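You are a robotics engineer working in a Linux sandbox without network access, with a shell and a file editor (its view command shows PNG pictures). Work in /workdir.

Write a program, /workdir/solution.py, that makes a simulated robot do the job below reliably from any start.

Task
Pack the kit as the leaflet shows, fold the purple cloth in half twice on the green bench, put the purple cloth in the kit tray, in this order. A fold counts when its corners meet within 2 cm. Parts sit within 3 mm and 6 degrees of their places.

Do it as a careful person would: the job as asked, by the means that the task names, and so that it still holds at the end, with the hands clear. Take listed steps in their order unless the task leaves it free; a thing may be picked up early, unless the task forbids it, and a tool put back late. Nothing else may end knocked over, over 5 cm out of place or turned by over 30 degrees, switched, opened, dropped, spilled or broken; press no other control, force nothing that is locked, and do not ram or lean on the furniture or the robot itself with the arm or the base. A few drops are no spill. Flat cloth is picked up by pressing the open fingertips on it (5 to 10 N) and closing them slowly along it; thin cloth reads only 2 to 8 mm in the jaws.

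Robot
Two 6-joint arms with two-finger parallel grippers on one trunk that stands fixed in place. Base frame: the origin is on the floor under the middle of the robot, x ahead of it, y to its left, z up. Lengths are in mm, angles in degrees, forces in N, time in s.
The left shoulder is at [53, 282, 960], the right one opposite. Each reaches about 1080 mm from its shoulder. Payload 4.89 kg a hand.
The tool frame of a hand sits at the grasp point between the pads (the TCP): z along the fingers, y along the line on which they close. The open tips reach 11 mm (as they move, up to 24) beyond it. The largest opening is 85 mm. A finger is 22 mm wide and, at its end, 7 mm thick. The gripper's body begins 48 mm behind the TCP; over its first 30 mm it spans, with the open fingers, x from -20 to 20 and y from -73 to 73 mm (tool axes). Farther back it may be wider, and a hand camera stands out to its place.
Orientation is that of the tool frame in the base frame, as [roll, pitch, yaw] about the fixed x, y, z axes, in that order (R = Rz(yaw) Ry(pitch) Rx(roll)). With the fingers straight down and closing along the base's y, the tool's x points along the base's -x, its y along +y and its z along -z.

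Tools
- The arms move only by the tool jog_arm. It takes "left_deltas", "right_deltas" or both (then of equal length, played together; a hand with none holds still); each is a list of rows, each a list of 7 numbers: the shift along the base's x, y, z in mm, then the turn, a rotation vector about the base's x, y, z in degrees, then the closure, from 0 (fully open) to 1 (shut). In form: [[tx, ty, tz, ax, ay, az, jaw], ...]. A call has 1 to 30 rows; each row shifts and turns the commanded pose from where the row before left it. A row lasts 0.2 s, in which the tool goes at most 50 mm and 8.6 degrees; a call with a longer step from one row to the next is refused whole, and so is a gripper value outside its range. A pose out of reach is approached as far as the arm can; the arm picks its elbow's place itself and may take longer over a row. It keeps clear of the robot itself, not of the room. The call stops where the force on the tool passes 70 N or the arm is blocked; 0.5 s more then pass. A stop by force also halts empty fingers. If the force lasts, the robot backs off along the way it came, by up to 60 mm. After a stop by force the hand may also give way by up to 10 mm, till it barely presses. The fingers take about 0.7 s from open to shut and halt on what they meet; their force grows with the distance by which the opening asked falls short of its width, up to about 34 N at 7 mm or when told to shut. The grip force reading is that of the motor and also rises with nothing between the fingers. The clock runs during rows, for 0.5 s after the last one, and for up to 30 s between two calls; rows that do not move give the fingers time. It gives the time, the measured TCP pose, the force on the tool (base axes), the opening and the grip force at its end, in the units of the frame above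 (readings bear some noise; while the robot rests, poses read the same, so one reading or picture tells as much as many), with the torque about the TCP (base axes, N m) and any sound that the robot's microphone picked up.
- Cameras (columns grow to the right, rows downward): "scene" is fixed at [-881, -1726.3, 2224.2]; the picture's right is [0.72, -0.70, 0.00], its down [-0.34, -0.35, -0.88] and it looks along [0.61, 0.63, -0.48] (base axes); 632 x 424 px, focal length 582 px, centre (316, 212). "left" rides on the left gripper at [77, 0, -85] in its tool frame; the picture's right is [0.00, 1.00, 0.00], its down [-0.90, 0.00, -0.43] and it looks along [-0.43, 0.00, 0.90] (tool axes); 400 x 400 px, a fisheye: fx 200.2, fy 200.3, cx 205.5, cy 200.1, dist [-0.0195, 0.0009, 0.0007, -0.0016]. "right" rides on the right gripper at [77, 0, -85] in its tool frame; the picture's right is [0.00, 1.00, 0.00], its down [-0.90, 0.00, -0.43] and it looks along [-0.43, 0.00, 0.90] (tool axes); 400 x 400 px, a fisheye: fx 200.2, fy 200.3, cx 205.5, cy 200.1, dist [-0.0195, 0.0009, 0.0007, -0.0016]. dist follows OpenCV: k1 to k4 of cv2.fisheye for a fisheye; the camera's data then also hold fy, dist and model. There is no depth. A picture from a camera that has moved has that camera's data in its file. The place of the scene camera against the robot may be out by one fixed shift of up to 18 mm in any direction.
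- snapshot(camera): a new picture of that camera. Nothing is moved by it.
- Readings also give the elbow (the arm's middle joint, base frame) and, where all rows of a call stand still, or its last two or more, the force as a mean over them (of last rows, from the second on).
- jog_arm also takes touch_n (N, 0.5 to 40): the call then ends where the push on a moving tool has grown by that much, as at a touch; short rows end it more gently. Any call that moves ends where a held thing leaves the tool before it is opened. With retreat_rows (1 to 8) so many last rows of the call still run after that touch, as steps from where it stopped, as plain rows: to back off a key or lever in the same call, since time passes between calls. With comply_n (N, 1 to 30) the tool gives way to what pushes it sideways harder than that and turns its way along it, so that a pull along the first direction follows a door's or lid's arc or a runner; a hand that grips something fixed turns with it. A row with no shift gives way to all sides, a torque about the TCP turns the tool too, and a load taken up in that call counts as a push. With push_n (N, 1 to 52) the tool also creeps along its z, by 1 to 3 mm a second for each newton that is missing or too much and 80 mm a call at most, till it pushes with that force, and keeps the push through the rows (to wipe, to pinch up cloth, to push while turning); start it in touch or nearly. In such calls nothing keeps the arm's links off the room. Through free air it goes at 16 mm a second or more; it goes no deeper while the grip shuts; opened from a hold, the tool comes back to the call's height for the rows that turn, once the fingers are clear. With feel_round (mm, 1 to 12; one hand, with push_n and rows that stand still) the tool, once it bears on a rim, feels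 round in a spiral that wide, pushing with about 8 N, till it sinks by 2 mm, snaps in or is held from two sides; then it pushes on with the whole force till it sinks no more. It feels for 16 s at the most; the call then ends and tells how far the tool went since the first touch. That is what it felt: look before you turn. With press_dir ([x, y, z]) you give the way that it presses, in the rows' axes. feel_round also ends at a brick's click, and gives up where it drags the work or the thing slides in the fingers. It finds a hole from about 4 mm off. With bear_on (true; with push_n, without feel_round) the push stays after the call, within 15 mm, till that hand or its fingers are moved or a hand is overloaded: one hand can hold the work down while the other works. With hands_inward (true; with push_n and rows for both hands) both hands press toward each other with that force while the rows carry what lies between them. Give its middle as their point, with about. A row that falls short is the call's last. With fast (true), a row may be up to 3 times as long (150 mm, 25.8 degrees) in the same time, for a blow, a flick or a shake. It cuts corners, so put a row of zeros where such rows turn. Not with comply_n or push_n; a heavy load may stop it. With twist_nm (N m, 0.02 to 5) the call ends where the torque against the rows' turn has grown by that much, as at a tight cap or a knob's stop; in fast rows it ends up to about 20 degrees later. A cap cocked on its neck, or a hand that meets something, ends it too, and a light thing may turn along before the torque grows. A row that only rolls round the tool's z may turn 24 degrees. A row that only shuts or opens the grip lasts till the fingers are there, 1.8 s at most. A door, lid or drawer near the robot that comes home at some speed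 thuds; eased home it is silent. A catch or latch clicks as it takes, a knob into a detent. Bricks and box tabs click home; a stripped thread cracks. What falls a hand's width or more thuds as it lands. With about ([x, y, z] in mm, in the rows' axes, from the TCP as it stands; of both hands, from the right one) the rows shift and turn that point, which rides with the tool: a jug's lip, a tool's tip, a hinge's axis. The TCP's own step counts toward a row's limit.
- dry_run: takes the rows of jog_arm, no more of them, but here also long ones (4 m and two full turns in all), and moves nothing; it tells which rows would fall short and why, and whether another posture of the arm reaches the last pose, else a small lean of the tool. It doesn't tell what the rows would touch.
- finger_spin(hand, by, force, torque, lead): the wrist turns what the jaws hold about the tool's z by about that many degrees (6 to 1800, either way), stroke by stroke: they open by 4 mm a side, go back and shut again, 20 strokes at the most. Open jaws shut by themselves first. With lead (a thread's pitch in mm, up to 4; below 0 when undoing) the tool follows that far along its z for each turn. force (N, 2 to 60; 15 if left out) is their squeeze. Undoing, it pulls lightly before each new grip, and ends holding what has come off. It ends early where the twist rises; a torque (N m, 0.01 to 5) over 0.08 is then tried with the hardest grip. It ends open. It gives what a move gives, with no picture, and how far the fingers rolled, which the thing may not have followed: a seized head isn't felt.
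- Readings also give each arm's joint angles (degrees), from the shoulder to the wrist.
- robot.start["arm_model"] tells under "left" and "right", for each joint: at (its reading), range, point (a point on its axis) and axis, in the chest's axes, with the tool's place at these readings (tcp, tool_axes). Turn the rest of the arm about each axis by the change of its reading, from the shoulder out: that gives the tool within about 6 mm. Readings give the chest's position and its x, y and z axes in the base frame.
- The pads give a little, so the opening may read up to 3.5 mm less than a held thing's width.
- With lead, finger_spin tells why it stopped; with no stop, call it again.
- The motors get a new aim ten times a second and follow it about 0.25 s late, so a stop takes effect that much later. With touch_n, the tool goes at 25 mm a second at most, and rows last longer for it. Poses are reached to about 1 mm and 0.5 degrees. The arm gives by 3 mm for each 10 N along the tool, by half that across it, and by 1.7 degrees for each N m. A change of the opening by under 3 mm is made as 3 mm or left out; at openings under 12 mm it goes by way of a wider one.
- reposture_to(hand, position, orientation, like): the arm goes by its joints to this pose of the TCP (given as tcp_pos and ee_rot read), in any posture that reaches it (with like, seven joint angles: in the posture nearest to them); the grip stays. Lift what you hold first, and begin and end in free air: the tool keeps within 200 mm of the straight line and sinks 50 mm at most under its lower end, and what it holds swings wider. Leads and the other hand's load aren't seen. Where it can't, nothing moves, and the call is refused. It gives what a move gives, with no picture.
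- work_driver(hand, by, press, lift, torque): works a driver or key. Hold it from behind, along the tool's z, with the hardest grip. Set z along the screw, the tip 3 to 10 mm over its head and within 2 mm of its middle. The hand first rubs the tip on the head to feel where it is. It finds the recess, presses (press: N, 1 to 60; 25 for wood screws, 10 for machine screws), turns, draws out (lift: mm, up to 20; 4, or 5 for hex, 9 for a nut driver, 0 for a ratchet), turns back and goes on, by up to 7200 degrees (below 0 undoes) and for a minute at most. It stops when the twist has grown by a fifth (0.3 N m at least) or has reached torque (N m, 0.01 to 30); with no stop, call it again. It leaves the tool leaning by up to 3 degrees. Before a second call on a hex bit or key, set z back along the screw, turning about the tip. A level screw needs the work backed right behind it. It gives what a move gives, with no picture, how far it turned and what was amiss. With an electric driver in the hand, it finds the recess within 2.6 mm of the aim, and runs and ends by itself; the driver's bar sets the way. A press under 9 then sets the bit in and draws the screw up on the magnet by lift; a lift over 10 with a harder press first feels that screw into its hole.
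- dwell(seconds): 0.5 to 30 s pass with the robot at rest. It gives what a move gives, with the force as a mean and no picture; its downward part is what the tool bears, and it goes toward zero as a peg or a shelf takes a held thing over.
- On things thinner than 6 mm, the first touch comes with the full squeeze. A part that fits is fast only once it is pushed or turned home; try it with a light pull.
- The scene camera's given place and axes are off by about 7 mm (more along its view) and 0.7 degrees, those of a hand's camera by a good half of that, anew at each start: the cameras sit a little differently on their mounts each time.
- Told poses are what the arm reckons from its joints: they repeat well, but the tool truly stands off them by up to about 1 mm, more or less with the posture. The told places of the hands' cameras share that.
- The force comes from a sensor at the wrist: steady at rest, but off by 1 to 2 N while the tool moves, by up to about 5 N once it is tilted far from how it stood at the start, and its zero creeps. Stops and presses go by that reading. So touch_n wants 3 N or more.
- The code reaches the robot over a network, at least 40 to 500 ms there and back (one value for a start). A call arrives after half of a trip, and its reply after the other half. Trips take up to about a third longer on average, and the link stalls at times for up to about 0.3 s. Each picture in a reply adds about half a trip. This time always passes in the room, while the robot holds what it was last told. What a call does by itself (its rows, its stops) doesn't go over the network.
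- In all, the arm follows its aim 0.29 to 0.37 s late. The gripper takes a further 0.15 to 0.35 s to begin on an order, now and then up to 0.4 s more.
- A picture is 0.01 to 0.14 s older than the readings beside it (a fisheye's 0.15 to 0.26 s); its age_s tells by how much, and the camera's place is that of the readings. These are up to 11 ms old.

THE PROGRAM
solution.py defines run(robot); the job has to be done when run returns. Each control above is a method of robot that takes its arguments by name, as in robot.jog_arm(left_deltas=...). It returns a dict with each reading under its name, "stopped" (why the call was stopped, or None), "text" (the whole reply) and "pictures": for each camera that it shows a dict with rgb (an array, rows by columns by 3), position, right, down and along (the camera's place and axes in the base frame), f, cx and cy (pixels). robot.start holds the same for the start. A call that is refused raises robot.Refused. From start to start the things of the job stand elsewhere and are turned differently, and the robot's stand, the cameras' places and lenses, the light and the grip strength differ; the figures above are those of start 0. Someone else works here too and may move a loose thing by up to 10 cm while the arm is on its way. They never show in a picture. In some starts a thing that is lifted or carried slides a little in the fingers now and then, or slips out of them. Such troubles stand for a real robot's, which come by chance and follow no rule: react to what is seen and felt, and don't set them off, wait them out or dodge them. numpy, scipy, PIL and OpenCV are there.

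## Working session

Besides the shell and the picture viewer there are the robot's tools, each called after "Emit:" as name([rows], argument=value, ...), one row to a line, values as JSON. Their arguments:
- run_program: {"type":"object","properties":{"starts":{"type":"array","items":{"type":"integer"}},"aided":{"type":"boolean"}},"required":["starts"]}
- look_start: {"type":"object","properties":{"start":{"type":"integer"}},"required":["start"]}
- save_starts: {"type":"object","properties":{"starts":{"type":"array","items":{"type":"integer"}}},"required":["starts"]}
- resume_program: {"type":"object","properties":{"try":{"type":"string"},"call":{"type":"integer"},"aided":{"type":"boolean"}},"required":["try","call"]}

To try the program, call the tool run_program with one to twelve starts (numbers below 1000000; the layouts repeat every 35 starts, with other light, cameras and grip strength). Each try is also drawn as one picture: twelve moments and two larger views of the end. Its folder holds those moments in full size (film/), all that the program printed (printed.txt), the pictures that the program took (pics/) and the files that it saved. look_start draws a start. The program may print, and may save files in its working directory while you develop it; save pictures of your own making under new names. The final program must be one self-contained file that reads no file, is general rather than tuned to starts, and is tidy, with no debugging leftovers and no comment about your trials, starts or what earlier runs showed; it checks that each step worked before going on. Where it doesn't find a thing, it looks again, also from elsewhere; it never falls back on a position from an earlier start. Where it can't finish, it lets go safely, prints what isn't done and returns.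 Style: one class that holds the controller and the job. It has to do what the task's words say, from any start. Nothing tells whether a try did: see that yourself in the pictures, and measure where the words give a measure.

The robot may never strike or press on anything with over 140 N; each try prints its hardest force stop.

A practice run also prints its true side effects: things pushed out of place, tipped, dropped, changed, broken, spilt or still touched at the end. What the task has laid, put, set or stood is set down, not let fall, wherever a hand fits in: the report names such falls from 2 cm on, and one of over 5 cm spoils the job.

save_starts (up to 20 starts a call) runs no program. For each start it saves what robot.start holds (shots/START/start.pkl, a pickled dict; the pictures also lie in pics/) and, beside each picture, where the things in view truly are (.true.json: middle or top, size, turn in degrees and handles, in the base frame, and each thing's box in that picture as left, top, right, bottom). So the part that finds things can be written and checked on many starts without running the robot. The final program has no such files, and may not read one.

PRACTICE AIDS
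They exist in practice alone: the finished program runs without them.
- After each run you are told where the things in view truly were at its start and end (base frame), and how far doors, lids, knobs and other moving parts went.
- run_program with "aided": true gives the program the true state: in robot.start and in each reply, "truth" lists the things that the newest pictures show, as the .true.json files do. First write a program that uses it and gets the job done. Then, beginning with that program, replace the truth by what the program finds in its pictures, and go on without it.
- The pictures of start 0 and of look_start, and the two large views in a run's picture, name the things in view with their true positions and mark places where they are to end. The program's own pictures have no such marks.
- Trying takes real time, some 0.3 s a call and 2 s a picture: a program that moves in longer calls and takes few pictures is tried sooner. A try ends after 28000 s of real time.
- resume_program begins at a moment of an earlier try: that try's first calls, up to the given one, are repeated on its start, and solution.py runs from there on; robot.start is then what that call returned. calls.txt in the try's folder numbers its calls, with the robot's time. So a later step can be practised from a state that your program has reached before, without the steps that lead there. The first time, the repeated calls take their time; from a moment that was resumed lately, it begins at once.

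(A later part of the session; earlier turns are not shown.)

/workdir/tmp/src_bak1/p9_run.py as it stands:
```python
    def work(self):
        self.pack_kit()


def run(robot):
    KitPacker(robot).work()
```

```bash
cd /workdir; cat src/p7_cloth.py src/p9_run.py
```

```text
    # ------------------------------------------------------------------ handling the cloth

    @staticmethod
    def tips_at(point, axes, gap=None):
        """A hand's part of a leg that puts the middle of its shut fingertips at a point."""
        return np.asarray(point, float) - FINGER_TIP * axes[:, 2], axes, gap

    def lowest_tip_at(self, point, axes, gap=None):
        """As tips_at, but for the lower edge of the fingertips of a leaning hand."""
        return self.tips_at(point + 11 * np.clip(axes[2, 0] / 0.2, -1, 1) * axes[:, 0], axes, gap)

    def steepest(self, hand, point, toward, lean, roll):
        """Tool axes that lean by so much, or by as much more as the fingertips need to get to a point."""
        while lean < 48 and not self.in_reach(hand, *self.tips_at(point, attitude(toward, lean, roll))[:2]):
            lean += 3
        return attitude(toward, lean, roll)

    def press(self, spots, gap, force, level):
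        """Sets open fingertips down on the cloth; spots maps hands to (xy, axes)."""
        self.play(*({hand: self.lowest_tip_at(at(xy, z), axes, gap) for hand, (xy, axes) in spots.items()}
                    for z in (level + 45, level)), step=40)
        for _ in range(3):
            self.play({**dict.fromkeys(spots, (None, None, None)), "rows": 10}, push_n=force, press_dir=DOWNWARD)
            if all(self.reading[hand + "_contact_force"][2] > force - 4 for hand in spots):
                break

    def pinch(self, spots, gap, level, rows):
        """Pinches the cloth up off the bench, and tells whether each hand has some of it."""
        self.press(spots, gap, 8, level)
        self.play({**dict.fromkeys(spots, (None, None, 0)), "rows": rows}, push_n=8, press_dir=DOWNWARD)
        self.play({**{hand: (self.pose(hand)[0] + 4 * UP, None, None) for hand in spots}, "rows": 3}, {"rows": 2})
        return self.has_cloth(*spots)

    def has_cloth(self, *hands):
        return all(0.7 < self.reading[hand + "_finger_gap"] < 15 for hand in hands)

    def unpinch(self, hands, gap):
        """Lets a pinched fold go and smooths it out."""
        self.play({**dict.fromkeys(hands, (None, None, None)), "rows": 6}, push_n=6, press_dir=DOWNWARD)
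        self.play({**dict.fromkeys(hands, (None, None, gap)), "rows": 8}, push_n=6, press_dir=DOWNWARD)
        self.play({hand: (self.pose(hand)[0] + 70 * UP, None, None) for hand in hands}, step=20)

    def slide(self, start, yaw, path, end_yaw, level=CLOTH_TOP, gap=80):
        """Presses the left fingertips on the cloth and slides it along a path, turning it on the way."""
        self.go("left", at(start, 850), attitude(yaw, 0), gap)
        self.press({"left": (start, attitude(yaw, 0))}, gap, 7, level)
        z = self.pose("left")[0][2]
        yaws = np.linspace(yaw, end_yaw, len(path) + 1)[1:]
        self.play(*({"left": (at(xy, z), attitude(way, 0), None)} for xy, way in zip(path, yaws)),
                  step=12, twist=3.5, push_n=7, press_dir=DOWNWARD)
        self.go("left", at(self.pose("left")[0], 800), step=40)

    def tray_wall(self):
        """How far to the left the tray reaches."""
        return self.on_tray(*(TRAY_HALF * [[1, 1], [1, -1], [-1, 1], [-1, -1]]).T)[:, 1].max()

    def first_fold_legs(self, spots, ahead):
        """The way of the pinched middle of the cloth: up till both halves hang, then down toward the robot."""
        across = np.cross(UP, at(ahead, 0))
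        return [{hand: self.lowest_tip_at(at(xy + forward * ahead, BENCH + up), turn(across, -pitch) @ axes)
                 for hand, (xy, axes) in spots.items()}
                for forward, up, pitch in ((0, 20, 0), (10, 60, 8), (40, 145, 20), (40, 118, 20), (-20, 96, 30),
                                           (-85, 32, 45), (-105, 10, 45))]

    def plan_first_fold(self):
        """Where the cloth's middle is to lie, how it is to be turned, and how the right hand leans
        to get to it over the packed tray."""
        best, shape = (-np.inf, None), self.hand_shape(32)
        for yaw, nearer, aside, lean in product((0, -10, -20), (0, 22), range(0, 72, 8), range(10, 50, 2)):
            ahead, left = heading(yaw), heading(yaw + 90)
            xy = np.array([self.edge + CLOTH / 2 + 5 - nearer, self.tray_wall() + 28 - CLOTH / 2 * ahead[1] + aside])
            axes = attitude(yaw + 90, lean, 180)
            cost = 0.02 * aside + 0.05 * lean + 0.25 * nearer - 0.3 * yaw
            if 10 - cost <= best[0]:
                continue
            poses = [self.lowest_tip_at(at(xy + forward * ahead, BENCH), axes) for forward in (0, 20)]
            poses += [leg["right"] for leg in self.first_fold_legs({"right": (xy, axes)}, ahead)]
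            if all(self.in_reach("right", *pose[:2]) for pose in poses):
                worth = min(10, *(self.clearance(None, xy, pose[0] + shape @ pose[1].T) for pose in poses)) - cost
                if worth > best[0]:
                    best = (worth, (xy + (CLOTH / 2 - 14) * left, yaw, lean))
        if best[1] is None:
            raise Failure("the tray leaves no room to fold the cloth within reach")
        return best[1]

    @staticmethod
    def yaw_of(corners):
        return bearing(corners[0] + corners[3] - corners[1] - corners[2]) - 90

    @staticmethod
    def sides_of(corners):
        """The lengths of the left, near, right and far side."""
        return np.linalg.norm(corners - np.roll(corners, 1, 0), axis=1)

    def pull_out(self, corners):
        """Draws a ridge out of the open cloth, by the far or left end of the side that it has shortened."""
        sides = self.sides_of(corners)
        other, end = sorted(corners[[sides.argmin() - 1, sides.argmin()]], key=sum)
        start, yaw = end + 55 * unit(corners.mean(0) - end), self.yaw_of(corners)
        self.slide(start, yaw, [start + (CLOTH - sides.min() + 12) * unit(end - other)], yaw, gap=30)

    def lay_out(self, middle, yaw, near):
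        """Slides the open cloth till it lies flat around a point, with its stripes along the first fold
        and turned as asked; gives its corners."""
        for _ in range(9):
            corners = self.see_cloth(near)
            near, now, sides = corners.mean(0), self.yaw_of(corners), self.sides_of(corners)
            if np.abs(sides - CLOTH).max() > 100:
                raise Failure("the cloth does not lie open")
            if sides.min() < CLOTH - 14 - 0.3 * max(0, self.edge - corners[:, 0].min()):       # overhang droops
                self.note("ridge", "left", sides)
                self.pull_out(corners)
            elif not self.stripes_lie_across(corners):
                free = np.array([self.edge + 185, max(near[1], self.tray_wall() + 195)])
                self.slide(near, now - 45, [0.3 * near + 0.7 * free] + [free] * 4, 45, BENCH - 3)
                near = free
            elif np.linalg.norm(near - middle) > 9 or abs(now - yaw) > 4:
                way = bearing(middle - near)        # draw it by its leading part, since pushing raises ridges
                self.slide(near + 55 * heading(way), now, [middle + 55 * heading(way + yaw - now)], yaw, BENCH - 3)
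                near = middle
            else:
                return corners
        raise Failure("the cloth cannot be laid out for folding")

    def fold_once(self, near):
        """Pinches the cloth at both ends of its middle line, lifts it and lays it down doubled."""
        middle, turned, lean = self.plan_first_fold()
        for _ in range(3):
            corners = self.lay_out(middle, turned, near)
            yaw = self.yaw_of(corners)
            ahead, left = heading(yaw), heading(yaw + 90)
            spots = {"left": (corners[[0, 3]].mean(0) - 10 * left, attitude(yaw - 90, 8)),
                     "right": (corners[[1, 2]].mean(0) + 14 * left + 1.5 * ahead, attitude(yaw + 90, lean, 180))}
            over = {hand: self.lowest_tip_at(at(xy, BENCH + 130), axes, 32) for hand, (xy, axes) in spots.items()}
            self.play({"left": (at(middle + [-20, 150], 920), attitude(-45, 0), None),
                       "right": ([640, 0, 970], attitude(60, lean, 180), None)}, over)
            if self.pinch(spots, 32, BENCH + 5, 6):
                legs = self.first_fold_legs(spots, ahead)
                self.play(legs[0], step=15)
                if self.halves_match(corners):
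                    break
            self.unpinch(HANDS, 32)
            self.park("right")
            near = middle
        else:
            raise Failure("the cloth cannot be pinched up")
        self.play(*legs[1:3], step=15)
        self.probe("top1")
        self.play(*legs[3:], step=12)
        self.probe("down1")
        self.play({**dict.fromkeys(HANDS, (None, None, 16)), "rows": 2})
        self.play(*({hand: (self.pose(hand)[0] + at(-back * ahead, up), None, None) for hand in HANDS}
                    for back, up in ((25, 6), (40, 60), (40, 130))), step=15)
        self.park("right")
        strip = self.see_cloth(middle - 40 * ahead)
        if np.abs(self.sides_of(strip) - CLOTH * np.array([0.5, 1, 0.5, 1])).max() > 45:
            raise Failure("the first fold has not come out right")
        return strip

    def halves_match(self, corners):
        """Whether each hand has drawn in the corners on both sides of its pinch by about as much."""
        yaw = self.yaw_of(corners)
        ahead = heading(yaw)
        for hand, pair in (("left", (0, 3)), ("right", (1, 2))):
            view = self.look(hand)
            ends = [self.see_corner(view, corners[k] + drawn * ahead, yaw + 135 + 90 * k)
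                    for k, drawn in zip(pair, (15, -15))]
            uneven = 0 if any(end is None for end in ends) else (np.mean(ends, 0) - corners[[*pair]].mean(0)) @ ahead
            self.probe("half" + hand, uneven=uneven)
            if abs(uneven) > 6.5:
                return False
        return True

    def hang_over_edge(self, strip):
        """Turns the doubled cloth end on to the robot and slides that end over the bench's edge.

        Gives how far left the outermost stripe of the hanging end is, and the far left corner on the bench.
        """
        x, wall = self.edge + CLOTH / 2 + 4, self.tray_wall()
        y = min(wall + 150, np.sqrt(1040 ** 2 - (self.edge + 120) ** 2) - 372)
        yaw = bearing(strip[3] - strip[2]) - 90
        self.slide(strip[2:].mean(0) - 64 * heading(yaw), yaw - 90, [(x, wall + 160), (x, wall + 150), (x, y)], 0)
        strip = self.see_cloth((x, y))
        yaw = bearing(strip[3] - strip[0])
        start = strip[0] + (OVERHANG + 28) * heading(yaw) - 68 * heading(yaw + 90)
        self.slide(start, yaw, [(self.edge + 25, y)], 0)
        wanted = np.array([self.edge + CLOTH - OVERHANG, y + CLOTH / 4])
        for aside in (30, 60, 0):
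            view = self.look_from("left", (self.edge + 130, y + aside, 955), attitude(0, 0))
            far = self.see_corner(view, wanted, 45)
            if far is not None and abs(far[0] - wanted[0]) < 12:
                return self.see_flap(wanted[1]), far
            if far is not None:
                self.slide(far - [120, CLOTH / 4], 0, [wanted - [120, CLOTH / 4]], 0)
        raise Failure("the cloth does not hang over the bench's edge as it should")

    @staticmethod
    def sideways(hand, inward, lean, roll):
        """Tool axes for a hand that points at the cloth from its own side, mirrored for the other hand."""
        return attitude(-SIDE[hand] * inward, lean, ROLL[hand] + SIDE[hand] * roll)

    def take_flap(self, ys, z):
        """Closes both hands on the hanging flap by its faces, each from its own side."""
        gaps = {"left": 48, "right": 66}

        def leg(back, out, shut=False):
            poses = {}
            for hand in HANDS:
                axes = self.sideways(hand, 52, 80, 14)
                point = np.array([self.edge + 36.4 - 0.633 * gaps[hand], ys[hand] + SIDE[hand] * out, z])
                poses[hand] = self.tips_at(point - back * axes[:, 2], axes, 0 if shut else gaps[hand])
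            return poses

        self.play(*({"right": ([560, -50, 950], attitude(60, 20, roll), None)} for roll in (-60, 60)),
                  {"left": ([self.edge - 40, ys["left"] + 120, 850], self.sideways("left", 52, 35, 0), gaps["left"]),
                   "right": ([self.edge - 60, ys["right"] - 160, 860], self.sideways("right", 52, 40, 45), gaps["right"])},
                  leg(70, 14), step=30)
        for _ in range(3):
            self.play(leg(25, 12), step=30)
            self.play(leg(-3, 0), step=10, touch_n=8)
            self.reading = self.robot.dwell(seconds=0.5)
            self.play({**leg(0, 0, shut=True), "rows": 6}, {"rows": 3})
            if self.has_cloth(*HANDS):
                return
            self.play({**leg(0, 0), "rows": 5})
            z += 5
        raise Failure("the hanging end of the cloth cannot be taken")

    def draw_out(self, hand):
        """Opens the fingers a little and draws them out sideways from between the cloth's layers."""
        self.go(hand, gap=14, rows=3)
        self.play(*({hand: (self.pose(hand)[0] + [10, SIDE[hand] * out, up], None, None)}
                    for out, up in ((24, 6), (44, 60))), step=8)

    def fold_twice(self, strip):
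        """Takes the doubled cloth by its near end and turns that over onto the far end."""
        stripe, far = self.hang_over_edge(strip)
        ys = {"left": stripe - 22.5, "right": stripe - 102.5}
        z = BENCH - max(52, CLOTH - 12 - (far[0] - self.edge))
        self.take_flap(ys, z)
        self.probe("took")
        lowest = {"left": 0, "right": BENCH + (46 if ys["right"] - self.tray_wall() < 90 else 21)}

        def leg(x, level, roll, share, slack):
            return {hand: self.tips_at(
                [x, ys[hand] - SIDE[hand] * slack, max(level, lowest[hand] * (share > 0.5))],
                self.sideways(hand, 52 + share * {"left": 23, "right": 6}[hand], 80 - 32 * min(1, 1.3 * share),
                              min(roll, {"left": 255, "right": 260}[hand]))) for hand in HANDS}

        crease = far[0] - CLOTH / 2 - 2
        self.play(leg(self.edge - 22, z + 6, 34, 0, 3.6), leg(self.edge - 30, BENCH - 5, 90, 0.1, 12),
                  leg(self.edge - 22, BENCH + 35, 135, 0.2, 12), leg(self.edge + 15, BENCH + 75, 165, 0.35, 12),
                  leg(crease, BENCH + 98, 185, 0.5, 12), step=12)
        seen = self.see_corner(self.look("left"), far - [8, 0], 45)       # the far end gives a little
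        far = far - [8, 0] if seen is None else seen
        self.probe("up", far=far, flap=stripe)
        shift = far[1] - 31 - ys["left"]
        ys = {hand: y + shift for hand, y in ys.items()}
        self.play(leg(crease + 65, BENCH + 65, 215, 0.8, 9.6), leg(far[0] - 28, BENCH + 32, 270, 1, 4.8),
                  leg(far[0] - 20, BENCH + 14, 270, 1, 2), step=10)
        self.probe("laid")
        self.draw_out("right")
        self.probe("open")
        pin = np.array([far[0] - 45, ys["left"] - 48])      # hold the layers down while the other hand leaves
        self.press({"right": (pin, self.steepest("right", at(pin, BENCH + 50), 58, 25, -80))}, 14, 5, BENCH + 12)
        self.probe("pin")
        self.draw_out("left")
        self.rise("right", BENCH + 90)
        self.play({"left": ([self.edge + 100, ys["left"] + 20, 880], self.sideways("left", 30, 20, 100), None),
                   "right": ([600, -50, 950], attitude(60, 20, -90), None)})
        square = self.see_cloth(far - CLOTH / 4, 190)
        if np.abs(self.sides_of(square) - CLOTH / 2).max() > 28:
            raise Failure("the second fold has not come out right")
        return square

    def fold_cloth(self):
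        near = self.see_cloth().mean(0)
        self.find_edge(near[1])
        self.square = self.fold_twice(self.fold_once(near))

    def offer_corner(self, square, way):
        """Turns the folded cloth and slides it till its loose corners stick out over the bench's edge.

        They now point along the bearing way; it gives their place at the end.
        """
        def turn_left(middle, corner):
            return (CORNER_WAY - bearing(corner - middle) + 180) % 360 - 180

        outward = heading(CORNER_WAY)
        wanted = np.array([self.edge - CORNER_OUT, max(square[:, 1].mean(), self.tray_wall() + 150) + 60])
        middle, corner = square.mean(0), square[np.argmax(square @ heading(way))]
        for _ in range(3):      # turn it first, while the bench bears all of it
            end, spin = np.array([self.edge + 130, wanted[1] - 46]), turn_left(middle, corner)
            self.slide(middle, -spin / 2, [end] * 3, spin / 2)
            square = self.see_cloth(end, 190)
            middle, corner = square.mean(0), square[np.argmax(square @ outward)]
            if abs(turn_left(middle, corner)) < 25:
                break
        diagonal = np.linalg.norm(corner - square[np.argmin(square @ outward)])
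        spin, end = turn_left(middle, corner), wanted - np.linalg.norm(corner - middle) * outward
        for _ in range(3):      # the loose corners droop now, so go by the one opposite them
            self.slide(middle, -spin / 2, [end], spin / 2)
            square = self.see_cloth(end, 190)
            corner = square[np.argmin(square @ outward)] + diagonal * outward
            self.probe("edge", want=wanted, seen=square, est=corner)
            if abs(corner[0] - wanted[0]) < 6:
                return corner
            middle, spin, end = end, 0, end + wanted - corner
        raise Failure("the folded cloth does not slide to the bench's edge")

    def take_corner(self, corner):
        """Closes the level left hand on the corners that stick out, one finger below and one above."""
        axes, ahead = attitude(-50, 78, 90), heading(-50)
        tip = corner + (self.edge - 10.5 - corner[0]) / ahead[0] * ahead

        def leg(back, up, gap=None):
            return {"left": self.tips_at(at(tip - back * ahead, BENCH + up), axes, gap)}

        self.play({"left": (at(tip - 90 * ahead, 860), attitude(-50, 30, 45), 44)}, leg(70, 40), leg(55, -6), step=30)
        self.play(leg(0, -6), step=10)
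        self.play({**leg(0, 4, 0), "rows": 8}, {"rows": 3})
        self.probe("pinched")
        if not self.has_cloth("left"):
            self.play({**leg(0, -6, 44), "rows": 5}, leg(55, -6), leg(70, 40), step=15)
            self.go("left", at(tip, 900), attitude(-30, 10, 20))
            return False
        self.play(*({"left": self.tips_at(at(tip + forward * heading(CORNER_WAY - 180), BENCH + up),
                                          attitude(-50, lean, 90))}
                    for forward, up, lean in ((5, 35, 60), (50, 110, 25), (85, 175, 10), (85, 240, 10))), step=14)
        return True

    def lay_in_tray(self):
        """Lets the hanging cloth down into the compartment, far corner first, and draws it out flat."""
        yaw = bearing(self.tray_axes[0]) % 180 - 90
        diagonal, toward = heading(yaw - 45), yaw - 45 - 50 - (CORNER_WAY - 180)
        end = self.on_tray(0, COMPARTMENT_V) + 4 * heading(yaw) - 18 * heading(yaw + 90) - 70 * diagonal

        def leg(xy, up):
            point = at(xy, TRAY_FLOOR + up)
            return {"left": self.tips_at(point, self.steepest("left", point, toward, 15, 90))}

        self.play({**leg(end + 70 * diagonal, 235), "right": ([600, -250, 950], None, None)}, step=25)
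        if not self.has_cloth("left"):
            raise Failure("the cloth has slipped from the fingers")
        self.play(leg(end + 145 * diagonal, 170), step=14)
        self.play(*(leg(end + forward * diagonal, up)
                    for forward, up in ((112, 148), (62, 113), (26, 74), (2, 35), (0, 10))), step=10)
        self.probe("down")
        self.go("left", gap=16, rows=5)
        self.play(*(leg(end - back * heading(toward), up) for back, up in ((24, 22), (30, 70))), step=6)

    def stow_cloth(self):
        """Takes the folded cloth by its four loose corners, so that they stay together,
        and lays it into the tray's compartment."""
        self.find_tray("left")
        square, way = self.square, 45
        for _ in range(3):
            if self.take_corner(self.offer_corner(square, way)):
                break
            square, way = self.see_cloth(square.mean(0), 190), CORNER_WAY
        else:
            raise Failure("the folded cloth cannot be taken")
        self.lay_in_tray()
        middle = self.on_tray(0, COMPARTMENT_V)
        view = self.look_from("left", at(middle, 950), attitude(-20, 12))
        lying = self.cloth_corners(view, middle, 170, TRAY_FLOOR + 5)
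        if lying is None or (np.abs((lying - middle) @ self.tray_axes.T) > COMPARTMENT_HALF + 10).any():
            raise Failure("the cloth does not lie in the compartment")
    # ------------------------------------------------------------------ the job

    def let_go(self):
        """Sets down what a hand may hold, opens the hands and lifts them clear."""
        for hand in HANDS:
            here = self.pose(hand)[0]
            if self.gap[hand] < 1 and self.reading[hand + "_finger_gap"] > 0.7 and here[2] > BENCH + 30:
                self.go(hand, at(here, BENCH + 30), step=5, touch_n=5)
            self.go(hand, gap=max(self.gap[hand], 45))
            if self.edge is not None and here[2] < BENCH:
                self.go(hand, self.pose(hand)[0] - 90 * self.pose(hand)[1][:, 2], step=20)
            self.rise(hand, CARRY + 80)

    def work(self):
        steps = {"packing the kit": self.pack_kit, "folding the cloth": self.fold_cloth,
                 "putting the cloth in the tray": self.stow_cloth}
        for number, step in enumerate(steps.values()):
            try:
                step()
            except (Failure, self.robot.Refused) as trouble:
                print(f"Not done: {', '.join(list(steps)[number:])} ({trouble}).")
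                self.let_go()
                return
        print("The kit is packed, and the folded cloth lies in the tray.")


def run(robot):
    KitPacker(robot).work()
```

```bash
cd /workdir; cat src/dbg.py src/x1.py; cat tools/lg.py tools/q.py; ls runs | tail -20
```

```text
import pickle, traceback
class Spy:
    def __init__(s, robot): s.r = robot; s.start = robot.start; s.Refused = robot.Refused; s.truth = {}; s.n = 0; s.calls = 0; s.take(robot.start)
    def take(s, r):
        for t in r.get('truth') or []:
            s.truth[t['name'] + ('^' if 'top' in t else '')] = t
    def __getattr__(s, k):
        f = getattr(s.r, k)
        def g(**kw):
            r = f(**kw); s.take(r); s.last = r; s.calls += 1
            if r.get('stopped') and ('left the tool' not in r['stopped'] or 'right hand' in r['stopped']) and 'as much as was asked' not in r['stopped'] and 'it sank' not in r['stopped']: print(f' #{s.calls} STOP', r['stopped'][11:60], end=' ')
            if any('reach' in x for x in r): print(f'#{s.calls} REACH', end=' ')
            if k == 'jog_arm':
                for x in r:
                    if 'sound' in x or 'heard' in x or 'microph' in x: print(f'   #{s.calls}', x, str(r[x])[:80])
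            return r
        return g
class Dev(KitPacker):
    def look(s, hand):
        v = super().look(hand); r = s.robot; r.n += 1
        import sys
        fr = sys._getframe(1); fr = fr.f_back if fr.f_code.co_name == 'look_from' else fr
        d = dict(v.lens); d.update(cam=hand, tag=fr.f_code.co_name, truth=r.last.get('truth'), mount=s.mount[hand], call=r.calls,
                                   read={k: x for k, x in s.reading.items() if k not in ('pictures', 'truth', 'text', 'arm_model')})
        pickle.dump(d, open(f'v{r.n:03d}_{hand}_{d["tag"]}.pkl', 'wb'))
        return v
    def note(s, tag, hand, v):
        if v is None or np.abs(v).max() > 2.5:
            print(f' #{s.robot.calls}', tag, I(v), *([s.dbg] if tag == 'down' else []), end=' ')
    def calibrate(s, hand):
        super().calibrate(hand); t = s.robot.truth.get('kit tray')
    def pack_part(s, part):
        print(f'{part.kind[0]}{part.slot}', end=''); super().pack_part(part)
    def find_again(s, part):
        print('AGAIN', s.robot.n, end=' '); super().find_again(part); print(part.xy.round(), end=' ')
def run(robot):
    d = Dev(Spy(robot))
    try: d.work()
    except Exception: print(traceback.format_exc()[-700:])
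def I(v): return None if v is None else np.round(v).astype(int).tolist()
def spread(C): return int(round(np.linalg.norm(C[:, None] - C, axis=-1).max()))
class Dev2(Dev):
    def C(s):
        t = s.robot.truth.get('purple cloth'); return None if t is None else np.array(t['own_corners'])
    def stow_cloth(s):
        super().stow_cloth(); s.prc('f3')
    def prc(s, tag):
        C = s.C()
        if C is not None: M = C - C.mean(0); print('\n ', tag, spread(C), 'x', I(M[:, 0]), 'y', I(M[:, 1]), 'z', I(C[:, 2] - 741), end=' ')
    def find_edge(s, y):
        super().find_edge(y); t = s.robot.truth.get('green bench^'); print('edge', t and round(s.edge - t['top'][0] + 283, 1), end=' ')
    def plan_first_fold(s):
        r = super().plan_first_fold(); print('plan', round(r[0][1] - s.tray_wall()), round(r[0][0] - s.edge), r[1:], end=' '); return r
    def lay_out(s, *a):
        c = super().lay_out(*a); C = s.C(); print('flat', C is not None and I((c - C[:, :2]).mean(0)), end=' '); return c
    def halves_match(s, spots, corners, ahead):
        if SAVE: s.look('left'); s.look('right')
        return super().halves_match(spots, corners, ahead)
    def fold_once(s, near):
        c = super().fold_once(near); C = s.C()
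        if C is not None: print('\n  f1', I((C[0] - C[3])[:2]), I((C[1] - C[2])[:2]), end=' ')
        return c
    def see_flap(s, y):
        c = super().see_flap(y); C = s.C(); print('flap', c is not None and C is not None and round(c - C[[0, 3], 1].mean(), 1), end=' '); return c
    def see_corner(s, view, near, way):
        c = super().see_corner(view, near, way); C = s.C(); print('far', c is not None and C is not None and I(c - C[1:3, :2].mean(0)), end=' '); return c
    def fold_twice(s, strip):
        c = super().fold_twice(strip); s.prc('f2'); C = s.C(); print('seen', C is not None and I(c[3] - C[:, :2].mean(0)), end=''); return c
    def cloth_only(s):
        s.calibrate('left')
        s.play({"left": ([600, 520, 1030], attitude(0, 0), None), "right": ([700, -220, 1000], attitude(-70, 0), None)}, {"right": ([600, -150, 960], attitude(50, 20, 180), None)})
        s.leaflet_foot = 980; s.fold_cloth(); s.stow_cloth()
SAVE = True; MODE = 'work'
def run(robot):
    d = Dev2(Spy(robot))
    try: getattr(d, MODE)()
    except Exception: print(traceback.format_exc()[-500:])
import os, json
DEF = dict(full=1, spin=1, pats=[], px=45, py=48, spy=0)
def variant():
    for f in sorted(os.listdir('/workdir/tmp/q')):
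        try: os.rename('/workdir/tmp/q/'+f,'/workdir/tmp/qd/'+f)
        except OSError as e: continue
        v = json.load(open('/workdir/tmp/qd/'+f)); return {**DEF, **v}
    return DEF
LOG = {}
class X(Dev2):
    def C(s):
        C = super().C(); return None if C is None else np.roll(C, s.v['spin'], 0)
    def rec(s, tag, **k):
        t = s.robot.truth.get('purple cloth')
        if tag in LOG: old = LOG.pop(tag); LOG[tag + '_' + str(old['call'])] = old
        LOG[tag] = dict(C=s.C(), t=t, L=s.pose('left'), R=s.pose('right'), gap=[s.reading[h + '_finger_gap'] for h in HANDS], E=s.edge, tray=(s.tray_middle, s.tray_axes), call=s.robot.calls, mount=s.mount['left'], **k)
        pickle.dump(LOG, open('log.pkl', 'wb'))
    def probe(s, tag, **k):
        if tag not in ('up', 'top1', 'down1', 'before', 'edge', 'open', 'pin', 'halfleft', 'halfright') or s.v['spy']: s.look('left')
        if s.v['spy'] and tag in ('edge', 'in', 'pinched', 'hang'):
            if tag == 'edge': c = at(k['want'], 745); s.go('right', c + [-70, -150, 60], attitude(60, 62, 180), 85)
            s.look('right')
        s.rec(tag, **k)
    def prc(s, tag, **k): s.rec(tag, **k); print(tag, spread(s.C()), end=' ')
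    def see_flap(s, y):
        c = KitPacker.see_flap(s, y); s.rec('flap', seen=c); return c
    def halves_match(s, *a): return KitPacker.halves_match(s, *a)
    def see_corner(s, *a): return KitPacker.see_corner(s, *a)
    def calibrate(s, h): KitPacker.calibrate(s, h)
    def find_edge(s, y): KitPacker.find_edge(s, y)
    def plan_first_fold(s): return KitPacker.plan_first_fold(s)
    def lay_out(s, *a):
        c = KitPacker.lay_out(s, *a); s.rec('flat', seen=c); return c
    def fold_once(s, near):
        c = KitPacker.fold_once(s, near); s.rec('f1', seen=c); return c
    def fold_twice(s, strip):
        c = KitPacker.fold_twice(s, strip); s.prc('f2', seen=c); return c
    def pat(s, i, s0, s1, g0, g1, f):
        C = s.C(); k = C[:, :2].mean(0); D = unit(k - s.robot.truth['purple cloth']['centre'][:2]); A = attitude(bearing(D), 0)
        s.press({'left': (k - s0 * D, A)}, g0, f, TRAY_FLOOR + 8)
        p = s.pose('left')[0]
        if s1 != s0 or g0 != g1: s.go('left', p + at((s0 - s1) * D, 0), None, g1, rows=8, push_n=f, press_dir=DOWNWARD)
        s.go('left', s.pose('left')[0] + 50 * UP, step=15)
        s.look_from('left', at(k - 60 * D, 930), A); s.prc(f'pat{i}')
    def cloth_only(s):
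        LOG['v'] = s.v
        s.calibrate('left')
        s.play({"left": ([600, 520, 1030], attitude(0, 0), None), "right": ([700, -220, 1000], attitude(-70, 0), None)}, {"right": ([600, -150, 960], attitude(50, 20, 180), None)})
        s.leaflet_foot = 980; s.fold_cloth(); s.stow_cloth()
        for i, v in enumerate(s.v['pats']): s.pat(i, *v)
SAVE = False
def resumed(d, robot):
    import glob
    for f in glob.glob('/workdir/runs/05[4-9]_*/log.pkl') + glob.glob('/workdir/runs/0[6-9]*/log.pkl'):
        L = pickle.load(open(f, 'rb'))
        if 'f2' in L and 'seen' in L['f2'] and np.allclose(L['f2']['L'][0], robot.start['left_tcp_pos'], atol=0.3):
            g = L['f2']; d.edge = g['E']; d.tray_middle, d.tray_axes = g['tray']; d.square = g['seen']; d.leaflet_foot = 980
            d.mount['left'] = g.get('mount') if 'mount' in g else pickle.load(open(sorted(glob.glob(f[:-7] + 'v*see_cloth.pkl'))[-1], 'rb'))['mount']
            d.gap = {h: min(85, robot.start[h + '_finger_gap']) for h in HANDS}; LOG['v'] = d.v; LOG['f2'] = {k: x for k, x in g.items() if k != 'seen'}
            return True
def run(robot):
    d = X(Spy(robot)); d.v = variant()
    try:
        if robot.start['time'] < 1 and d.v['full']: LOG['v'] = d.v; d.work()
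        elif robot.start['time'] < 1: d.cloth_only()
        else: assert resumed(d, robot); d.stow_cloth()
    except Exception: print(traceback.format_exc()[-300:])
import sys,glob,pickle,numpy as np
def I(v): return ' '.join(f'{x:.0f}' for x in np.ravel(v)).replace('-0 ','0 ')
def sp(C): return np.linalg.norm(C[:,None]-C,axis=-1).max()
def logs(r):
    for f in sorted(glob.glob(f'/workdir/runs/{r}_*/log.pkl')): yield f.split('/')[-2].replace('start',''),pickle.load(open(f,'rb'))
def tip(P): return P[0]+24*P[1][:,2]
def dtz(g):
    C=g['C']; M=C-C.mean(0); D=C[:,:2].mean(0)-g['t']['centre'][:2]; D/=np.linalg.norm(D); T=np.array([-D[1],D[0]])
    return f"{sp(C):.0f} D[{I(M[:,:2]@D)}] T[{I(M[:,:2]@T)}] z[{I(C[:,2]-C[:,2].min())}]"
def diffv(L,all_):
    return {k:v for k,v in L['v'].items() if any(o['v'].get(k)!=v for o in all_)}
if __name__=='__main__':
    A=[x for r in sys.argv[2:] for x in logs(r)]
    for n,L in A:
        o=[n,str(diffv(L,[l for _,l in A])).replace("'",'').replace(': ','=')]
        try:
          if sys.argv[1]=='fold':
            pass
            o+=['half',I([L[k]['uneven'] for k in L if k.startswith('half')])]
            C=L['f1']['C']; o+=['f1',I((C[0]-C[3])[:2]),'|',I((C[1]-C[2])[:2])]
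            C=L['flap']['C']; o+=['| flap err',I(L['flap']['seen']+4-C[3,1])]
            g=L['took']; C=g['C']; o+=['| took',I(C[[0,3]].mean(0)-tip(g['L']))]
            g=L['up']; C=g['C']; o+=['| up',I(C[[0,3]].mean(0)-tip(g['L'])),'ferr',I(g['far']-C[1:3,:2].mean(0))]; far=C[1:3,:2].mean(0)
            g=L['laid']; C=g['C']; t=tip(g['L']); o+=['| laid',I(C[[0,3]].mean(0)-t),'fmov',I(C[1:3,:2].mean(0)-far)]
            for k in ['f2']: C=L[k]['C']; o+=['|',k,I(C[[0,3]].mean(0)-t)]
            o+=['| top-bot',I((C[[0,3]].mean(0)-C[1:3].mean(0))[:2]),'03',I(C[0]-C[3]),'12',I(C[1]-C[2]),'=',I(sp(C))]
          else:
            for k in L:
                if k in ('f2','f3') or k.startswith('pat'): o+=[k,dtz(L[k]),'|']
                elif k in ('down','open2'): o+=[k[:3],I(sp(L[k]['C'])),'|']
                elif k in ('edge','in','pinched'): g=L[k]; C=g['C']; o+=[k[:3],I(sp(C)),'at',I(C.mean(0)-(np.r_[g['want'],740] if k=='edge' else tip(g['L']))),*(['est',I(g['est']-C[:,:2].mean(0))] if k=='edge' and 'est' in g else []),*(['gap',f"{g['gap'][0]:.1f}"] if k=='pinched' else []),'|']
            if 'f3' in L: g=L['f3']; m,AX=g['tray']; K=(np.array(g['t']['corners'])[:,:2]-m)@AX.T+[0,59]; o+=['len',I(np.linalg.norm(g['C'][:,:2].mean(0)-g['t']['centre'][:2])),'top',I(g['t']['top_z']-745),'uv',I(K.min(0)),I(K.max(0))]
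        except KeyError as e: o+=['no',str(e)]
        print(*o)
import sys,json,time
for i,a in enumerate(sys.argv[1:]): json.dump(eval(a),open(f'/workdir/tmp/q/{int(time.time())}_{i:02d}.json','w'))
064_start55
065_start2
065_start38
065_start55
066_start1
066_start19
066_start31
066_start8
067_start1
067_start19
067_start31
067_start55
067_start79
067_start8
067_start80
067_start81
067_start82
067_start83
067_start84
067_start85
```

```bash
cd /workdir; for d in runs/067_*; do echo "$d: $(cat $d/printed.txt | tr '\n' ' ' | cut -c1-900)"; done; python tools/lg.py fold 067; python tools/lg.py carry 067
```

```text
runs/067_start1: s0s1s2s3 #161 down [0, 0, 3] [-0.1 -0.8] s4t0t1t2 #262 down [0, 0, 17] [-0.8  0.7] t3 #281 STOP row 4 (right hand): the held thing left the tool; AGAIN 56 [ 941. -190.]  #317 down [0, 0, 17] [0.3 1.1] t4 #343 down [0, 0, 17] [-0.4 -0.8] f2 9 f3 12 The kit is packed, and the folded cloth lies in the tray. 
runs/067_start19: s0s1s2s3s4t0t1 #209 down [-1, 0, 18] [-1.2 -0.9] t2t3 #259 down [0, 0, 19] [-1.1 -0. ] t4 #286 down [1, 0, 19] [-0.8  0.4] f2 9 f3 12 The kit is packed, and the folded cloth lies in the tray. 
runs/067_start31: s4s3 #84 down [0, 0, 32] [ 0.9 -2.3] s2s1s0 #158 down [0, 0, 30] [ 1.3 -0.2] t4 #184 down [0, -1, 17] [ 0.3 -0.9] t3 #211 down [0, 0, 20] [-0.7  0.7] t2t1 #263 down [1, 0, 18] None t0f2 8 #428 REACH f3 13 The kit is packed, and the folded cloth lies in the tray. 
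runs/067_start55: s0s1s2s3s4t0t1t2 #227 down [0, -1, 17] [ 1. -1.] t3t4f2 13 f3 12 The kit is packed, and the folded cloth lies in the tray. 
runs/067_start79: s0s1s2s3AGAIN 26 [ 759. -217.] s4t0t1t2 #253 down [0, 0, 19] [ 1.6 -1.2] t3t4 #306 down [-1, 0, 18] [-1.1  0.1] f2 7 f3 12 The kit is packed, and the folded cloth lies in the tray. 
runs/067_start8: s0s1s2s3s4t0t1t2t3t4f2 13 f3 19 The kit is packed, and the folded cloth lies in the tray. 
runs/067_start80: s0s1 #90 down [0, 0, 30] [-0.3 -0.8] s2s3 #141 down [1, 0, 30] [ 0.  -0.1] s4t0t1 #217 down [0, 0, 17] [ 1.3 -0. ] t2 #244 down [0, 0, 20] [ 1.1 -0.3] t3t4 #296 down [0, 0, 18] [ 1.7 -0.4] f2 10 f3 12 The kit is packed, and the folded cloth lies in the tray. 
runs/067_start81: s0s1s2s3 #145 STOP row 9 (right hand): the held thing left the tool;    #145 heard thud AGAIN 33 [ 793. -156.] s4 #203 down [-1, 0, 30] [0.3 0.2] t0t1t2t3 #305 down [1, -1, 17] [1.3 0.1] t4f2 8 f3 13 The kit is packed, and the folded cloth lies in the tray. 
runs/067_start82: s0 #60 down [1, 0, 30] [-0.2  2.3] s1 #87 down [0, 0, 30] [0.1 0.3] s2s3s4t0t1t2t3t4f2 9 f3 11 The kit is packed, and the folded cloth lies in the tray. 
runs/067_start83: s0 #62 down [0, -1, 29] [ 0.  -0.8] s1AGAIN 19 [ 652. -154.] s2s3s4t0t1 #228 down [0, 0, 17] [-0.1 -1.1] t2 #255 down [0, -1, 17] [ 0.9 -0.5] t3 #282 down [0, 0, 18] [ 0.1 -0.4] t4 #309 down [-1, 0, 17] [-0.8  0.5] f2 8 f3 11 The kit is packed, and the folded cloth lies in the tray. 
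runs/067_start84: s0s1s2s3s4t0t1t2 #243 down [0, 0, 19] [ 0.1 -1.6] t3t4f2 14 f3 21 The kit is packed, and the folded cloth lies in the tray. 
runs/067_start85: s0s1s2s3s4t0 #185 down [1, 0, 19] [-1.6 -0.3] t1t2t3 #264 down [0, 0, 17] [ 0.9 -0.9] t4 #291 down [0, 0, 18] [ 1.3 -0.2] f2 7 f3 9 The kit is packed, and the folded cloth lies in the tray. 
067_1 {} half -2 0 f1 -1 -6 | 2 -8 | flap err -1 | took -21 20 -14 | up -4 12 29 ferr 2 3 | laid 13 21 21 fmov 0 -0 | f2 18 34 -12 | top-bot 0 2 03 3 -1 -1 12 8 3 -1 = 9
067_19 {} half -1 1 f1 1 -4 | 4 -6 | flap err -1 | took -22 21 -11 | up -6 14 28 ferr 4 3 | laid 11 22 22 fmov 0 0 | f2 13 35 -11 | top-bot -3 4 03 3 -1 -1 12 7 2 -1 = 9
067_31 {} half -1 1 f1 1 -6 | 1 -8 | flap err -0 | took -22 20 -14 | up -5 12 30 ferr 4 2 | laid 13 20 22 fmov 1 0 | f2 18 32 -11 | top-bot 2 -1 03 3 0 0 12 8 2 -1 = 8
067_55 {} half -1 -0 f1 2 -5 | 2 -9 | flap err 1 | took -23 21 -17 | up -4 11 34 ferr 4 1 | laid 17 21 23 fmov 0 0 | f2 23 41 -13 | top-bot 7 4 03 -3 6 1 12 9 2 -1 = 13
067_79 {} half 0 0 f1 1 -4 | 4 -7 | flap err -2 | took -23 21 -14 | up -5 14 31 ferr 4 1 | laid 13 21 22 fmov 0 0 | f2 15 34 -11 | top-bot -2 2 03 2 1 0 12 7 2 -1 = 7
067_8 {} half -1 -0 f1 4 -5 | 6 -9 | flap err 5 | took -20 17 -17 | up -2 8 29 ferr 5 4 | laid 16 17 19 fmov 2 0 | f2 16 31 -9 | top-bot -2 2 03 -3 12 3 12 10 5 -1 = 13
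067_80 {} half -2 -0 f1 2 -4 | 5 -9 | flap err 1 | took -23 22 -14 | up -5 14 30 ferr 2 2 | laid 13 21 22 fmov 0 1 | f2 16 34 -11 | top-bot -1 1 03 1 0 0 12 9 4 -1 = 10
067_81 {} half -1 0 f1 3 -6 | 2 -6 | flap err 1 | took -21 20 -14 | up -4 12 28 ferr 4 3 | laid 13 20 20 fmov 0 0 | f2 18 34 -11 | top-bot 2 2 03 2 0 -1 12 8 2 -1 = 8
067_82 {} half -1 0 f1 2 -7 | 0 -7 | flap err -0 | took -20 20 -13 | up -5 12 28 ferr 4 2 | laid 12 19 20 fmov 0 -1 | f2 20 35 -13 | top-bot 5 0 03 -1 -2 1 12 7 2 -1 = 9
067_83 {} half -1 1 f1 3 -6 | 1 -7 | flap err 1 | took -21 19 -12 | up -5 13 28 ferr 3 4 | laid 11 19 21 fmov 0 0 | f2 18 30 -10 | top-bot 1 1 03 0 -1 1 12 8 1 -1 = 8
067_84 {} half -2 1 f1 3 -6 | 6 -9 | flap err -1 | took -24 22 -13 | up -6 15 31 ferr 5 3 | laid 11 23 23 fmov 2 0 | f2 13 39 -11 | top-bot -4 10 03 3 -1 0 12 10 4 -1 = 14
067_85 {} half -1 0 f1 -1 -5 | 4 -5 | flap err 1 | took -21 19 -14 | up -4 11 29 ferr 3 3 | laid 13 19 20 fmov 0 0 | f2 18 33 -11 | top-bot 0 2 03 1 -1 0 12 6 3 -1 = 7
067_1 {} f2 9 D[1 3 -4 -0] T[-1 -3 1 2] z[1 0 1 2] | edg 10 at 4 -3 -6 est -7 -1 | pin 10 at -14 25 6 gap 3.5 | dow 10 | f3 12 D[1 6 -3 -3] T[2 -5 1 2] z[5 0 2 4] | len 79 top 25 uv -100 -68 49 70
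067_19 {} f2 9 D[1 3 -3 -0] T[1 -4 0 4] z[1 0 1 2] | edg 10 at 4 -3 -6 est -7 -2 | pin 8 at -13 25 6 gap 2.7 | dow 9 | f3 12 D[1 6 -3 -4] T[-1 -4 2 3] z[3 0 1 3] | len 79 top 28 uv -96 -67 56 70
067_31 {} f2 8 D[1 3 -4 -1] T[-2 -1 3 0] z[1 0 1 1] | edg 10 at 4 -4 -8 est -6 0 | pin 10 at -15 22 6 gap 3.3 | dow 10 | f3 13 D[2 6 -4 -5] T[0 -4 1 2] z[1 1 0 1] | len 78 top 25 uv -52 -69 90 68
067_55 {} f2 13 D[5 0 -8 3] T[2 -1 4 -4] z[1 0 1 0] | edg 14 at 10 -2 -6 est -11 -1 | pin 15 at -8 23 5 gap 3.0 | dow 14 | f3 12 D[3 2 -7 2] T[6 -3 1 -4] z[4 0 1 7] | len 80 top 25 uv -86 -59 53 71
067_79 {} f2 7 D[1 3 -4 -1] T[1 -3 0 2] z[2 0 1 2] | edg 9 at 6 -2 -8 est -6 -1 | pin 7 at -13 22 5 gap 2.7 | dow 9 | f3 12 D[-3 7 -2 -2] T[3 -3 0 -0] z[1 0 0 1] | len 82 top 31 uv -90 -67 60 78
067_8 {} f2 13 D[3 5 -5 -3] T[6 -3 1 -4] z[6 0 1 3] | edg 13 at 11 -2 -2 est -9 1 | pin 13 at -7 18 3 gap 2.8 | dow 14 | f3 19 D[1 12 -6 -7] T[8 -5 -1 -2] z[1 0 1 2] | len 74 top 23 uv -70 -59 59 69
067_80 {} f2 10 D[0 5 -5 -0] T[0 -2 1 1] z[2 0 1 2] | edg 10 at 7 -2 -6 est -8 0 | pin 8 at -11 21 4 gap 2.8 | dow 10 | f3 12 D[-2 6 -4 -0] T[3 -3 2 -2] z[2 0 1 2] | len 81 top 23 uv -83 -62 59 75
067_81 {} f2 8 D[2 2 -5 1] T[-1 -2 2 1] z[1 0 1 2] | edg 9 at 6 -6 -7 est -8 -0 | pin 9 at -12 22 5 gap 3.2 | dow 10 | f3 13 D[2 5 -5 -2] T[5 -7 -2 4] z[2 0 1 2] | len 76 top 26 uv -98 -64 49 70
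067_82 {} f2 9 D[1 1 -5 3] T[-2 0 4 -1] z[1 0 1 0] | edg 13 at 6 -7 -12 est -6 7 | pin 14 at -14 15 4 gap 2.7 | dow 12 | f3 11 D[1 3 -6 3] T[2 0 3 -4] z[2 0 1 0] | len 79 top 25 uv -85 -61 63 73
067_83 {} f2 8 D[0 3 -4 1] T[0 -2 2 0] z[3 0 1 2] | edg 9 at 6 -5 -9 est -8 1 | pin 8 at -12 22 5 gap 2.8 | dow 7 | f3 11 D[-3 5 -3 1] T[4 -2 1 -3] z[2 0 1 2] | len 82 top 24 uv -86 -66 59 71
067_84 {} f2 14 D[3 3 -7 1] T[4 -7 -3 7] z[2 0 1 2] | edg 16 at 8 -2 -5 est -11 -4 | pin 15 at -10 28 5 gap 2.9 | dow 16 | f3 21 D[4 4 -7 -1] T[5 -10 -4 9] z[3 5 1 0] | len 73 top 25 uv -93 -59 47 63
067_85 {} f2 7 D[1 2 -4 1] T[0 -2 1 1] z[2 0 1 2] | edg 9 at 6 -4 -8 est -7 1 | pin 8 at -12 22 5 gap 3.3 | dow 8 | f3 9 D[-3 5 -3 1] T[3 -2 1 -2] z[2 0 1 2] | len 81 top 25 uv -83 -62 59 75
```

```bash
cd /workdir; ls runs/067_start84 | head -100 | tr '\n' ' '; ls runs/063_start73 | tr '\n' ' '; ls tools tmp | tr '\n' ' '
```

```text
calls.txt film film.png log.pkl pics printed.txt solution.py v001_left_find_tray.pkl v002_left_find_tray.pkl v003_left_calibrate.pkl v004_left_calibrate.pkl v005_left_calibrate.pkl v006_right_find_tray.pkl v007_right_calibrate.pkl v008_right_calibrate.pkl v009_right_calibrate.pkl v010_right_survey.pkl v011_right_survey.pkl v012_right_survey.pkl v013_right_survey.pkl v014_right_survey.pkl v015_right_survey.pkl v016_right_read_leaflet.pkl v017_right_take.pkl v018_right_take.pkl v019_right_insert.pkl v020_right_is_seated.pkl v021_right_take.pkl v022_right_take.pkl v023_right_insert.pkl v024_right_is_seated.pkl v025_right_take.pkl v026_right_take.pkl v027_right_insert.pkl v028_right_is_seated.pkl v029_right_take.pkl v030_right_take.pkl v031_right_insert.pkl v032_right_is_seated.pkl v033_right_take.pkl v034_right_take.pkl v035_right_insert.pkl v036_right_is_seated.pkl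 v037_right_take.pkl v038_right_take.pkl v039_right_insert.pkl v040_right_is_seated.pkl v041_right_take.pkl v042_right_take.pkl v043_right_insert.pkl v044_right_is_seated.pkl v045_right_take.pkl v046_right_take.pkl v047_right_insert.pkl v048_right_is_seated.pkl v049_right_take.pkl v050_right_take.pkl v051_right_insert.pkl v052_right_is_seated.pkl v053_right_take.pkl v054_right_take.pkl v055_right_insert.pkl v056_right_is_seated.pkl v057_left_see_cloth.pkl v058_left_find_edge.pkl v059_left_see_cloth.pkl v060_left_see_cloth.pkl v061_left_see_cloth.pkl v062_left_halves_match.pkl v063_right_halves_match.pkl v064_left_see_cloth.pkl v065_left_see_cloth.pkl v066_left_hang_over_edge.pkl v067_left_see_flap.pkl v068_left_probe.pkl v069_left_fold_twice.pkl v070_left_probe.pkl v071_left_see_cloth.pkl v072_left_find_tray.pkl v073_left_see_cloth.pkl v074_left_see_cloth.pkl v075_left_probe.pkl v076_left_probe.pkl v077_left_stow_cloth.pkl calls.txt film film.png pics printed.txt solution.py tmp: a.png b.png ev.py f1.npy k1.py k2.py k3.py k4.py k5.py p7_straddle.py q qd r1.py sh.py sol_kit_dev.py src_bak1 st.py st2.py t1.py t10.py t11.py t12.py t13.py t14.py t15.py t16.py t17.py t18.py t2.py t3.py t4.py t5.py t6.py t7.py t8.py t9.py  tools: ba.py ed.py geo.py kin.py lg.py mont.py off.py off2.py plan_test.py q.py tab.py tg.py tr.py va.py vb.py vw.py vw2.py vw3.py vw4.py vw5.py vw6.py 
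```

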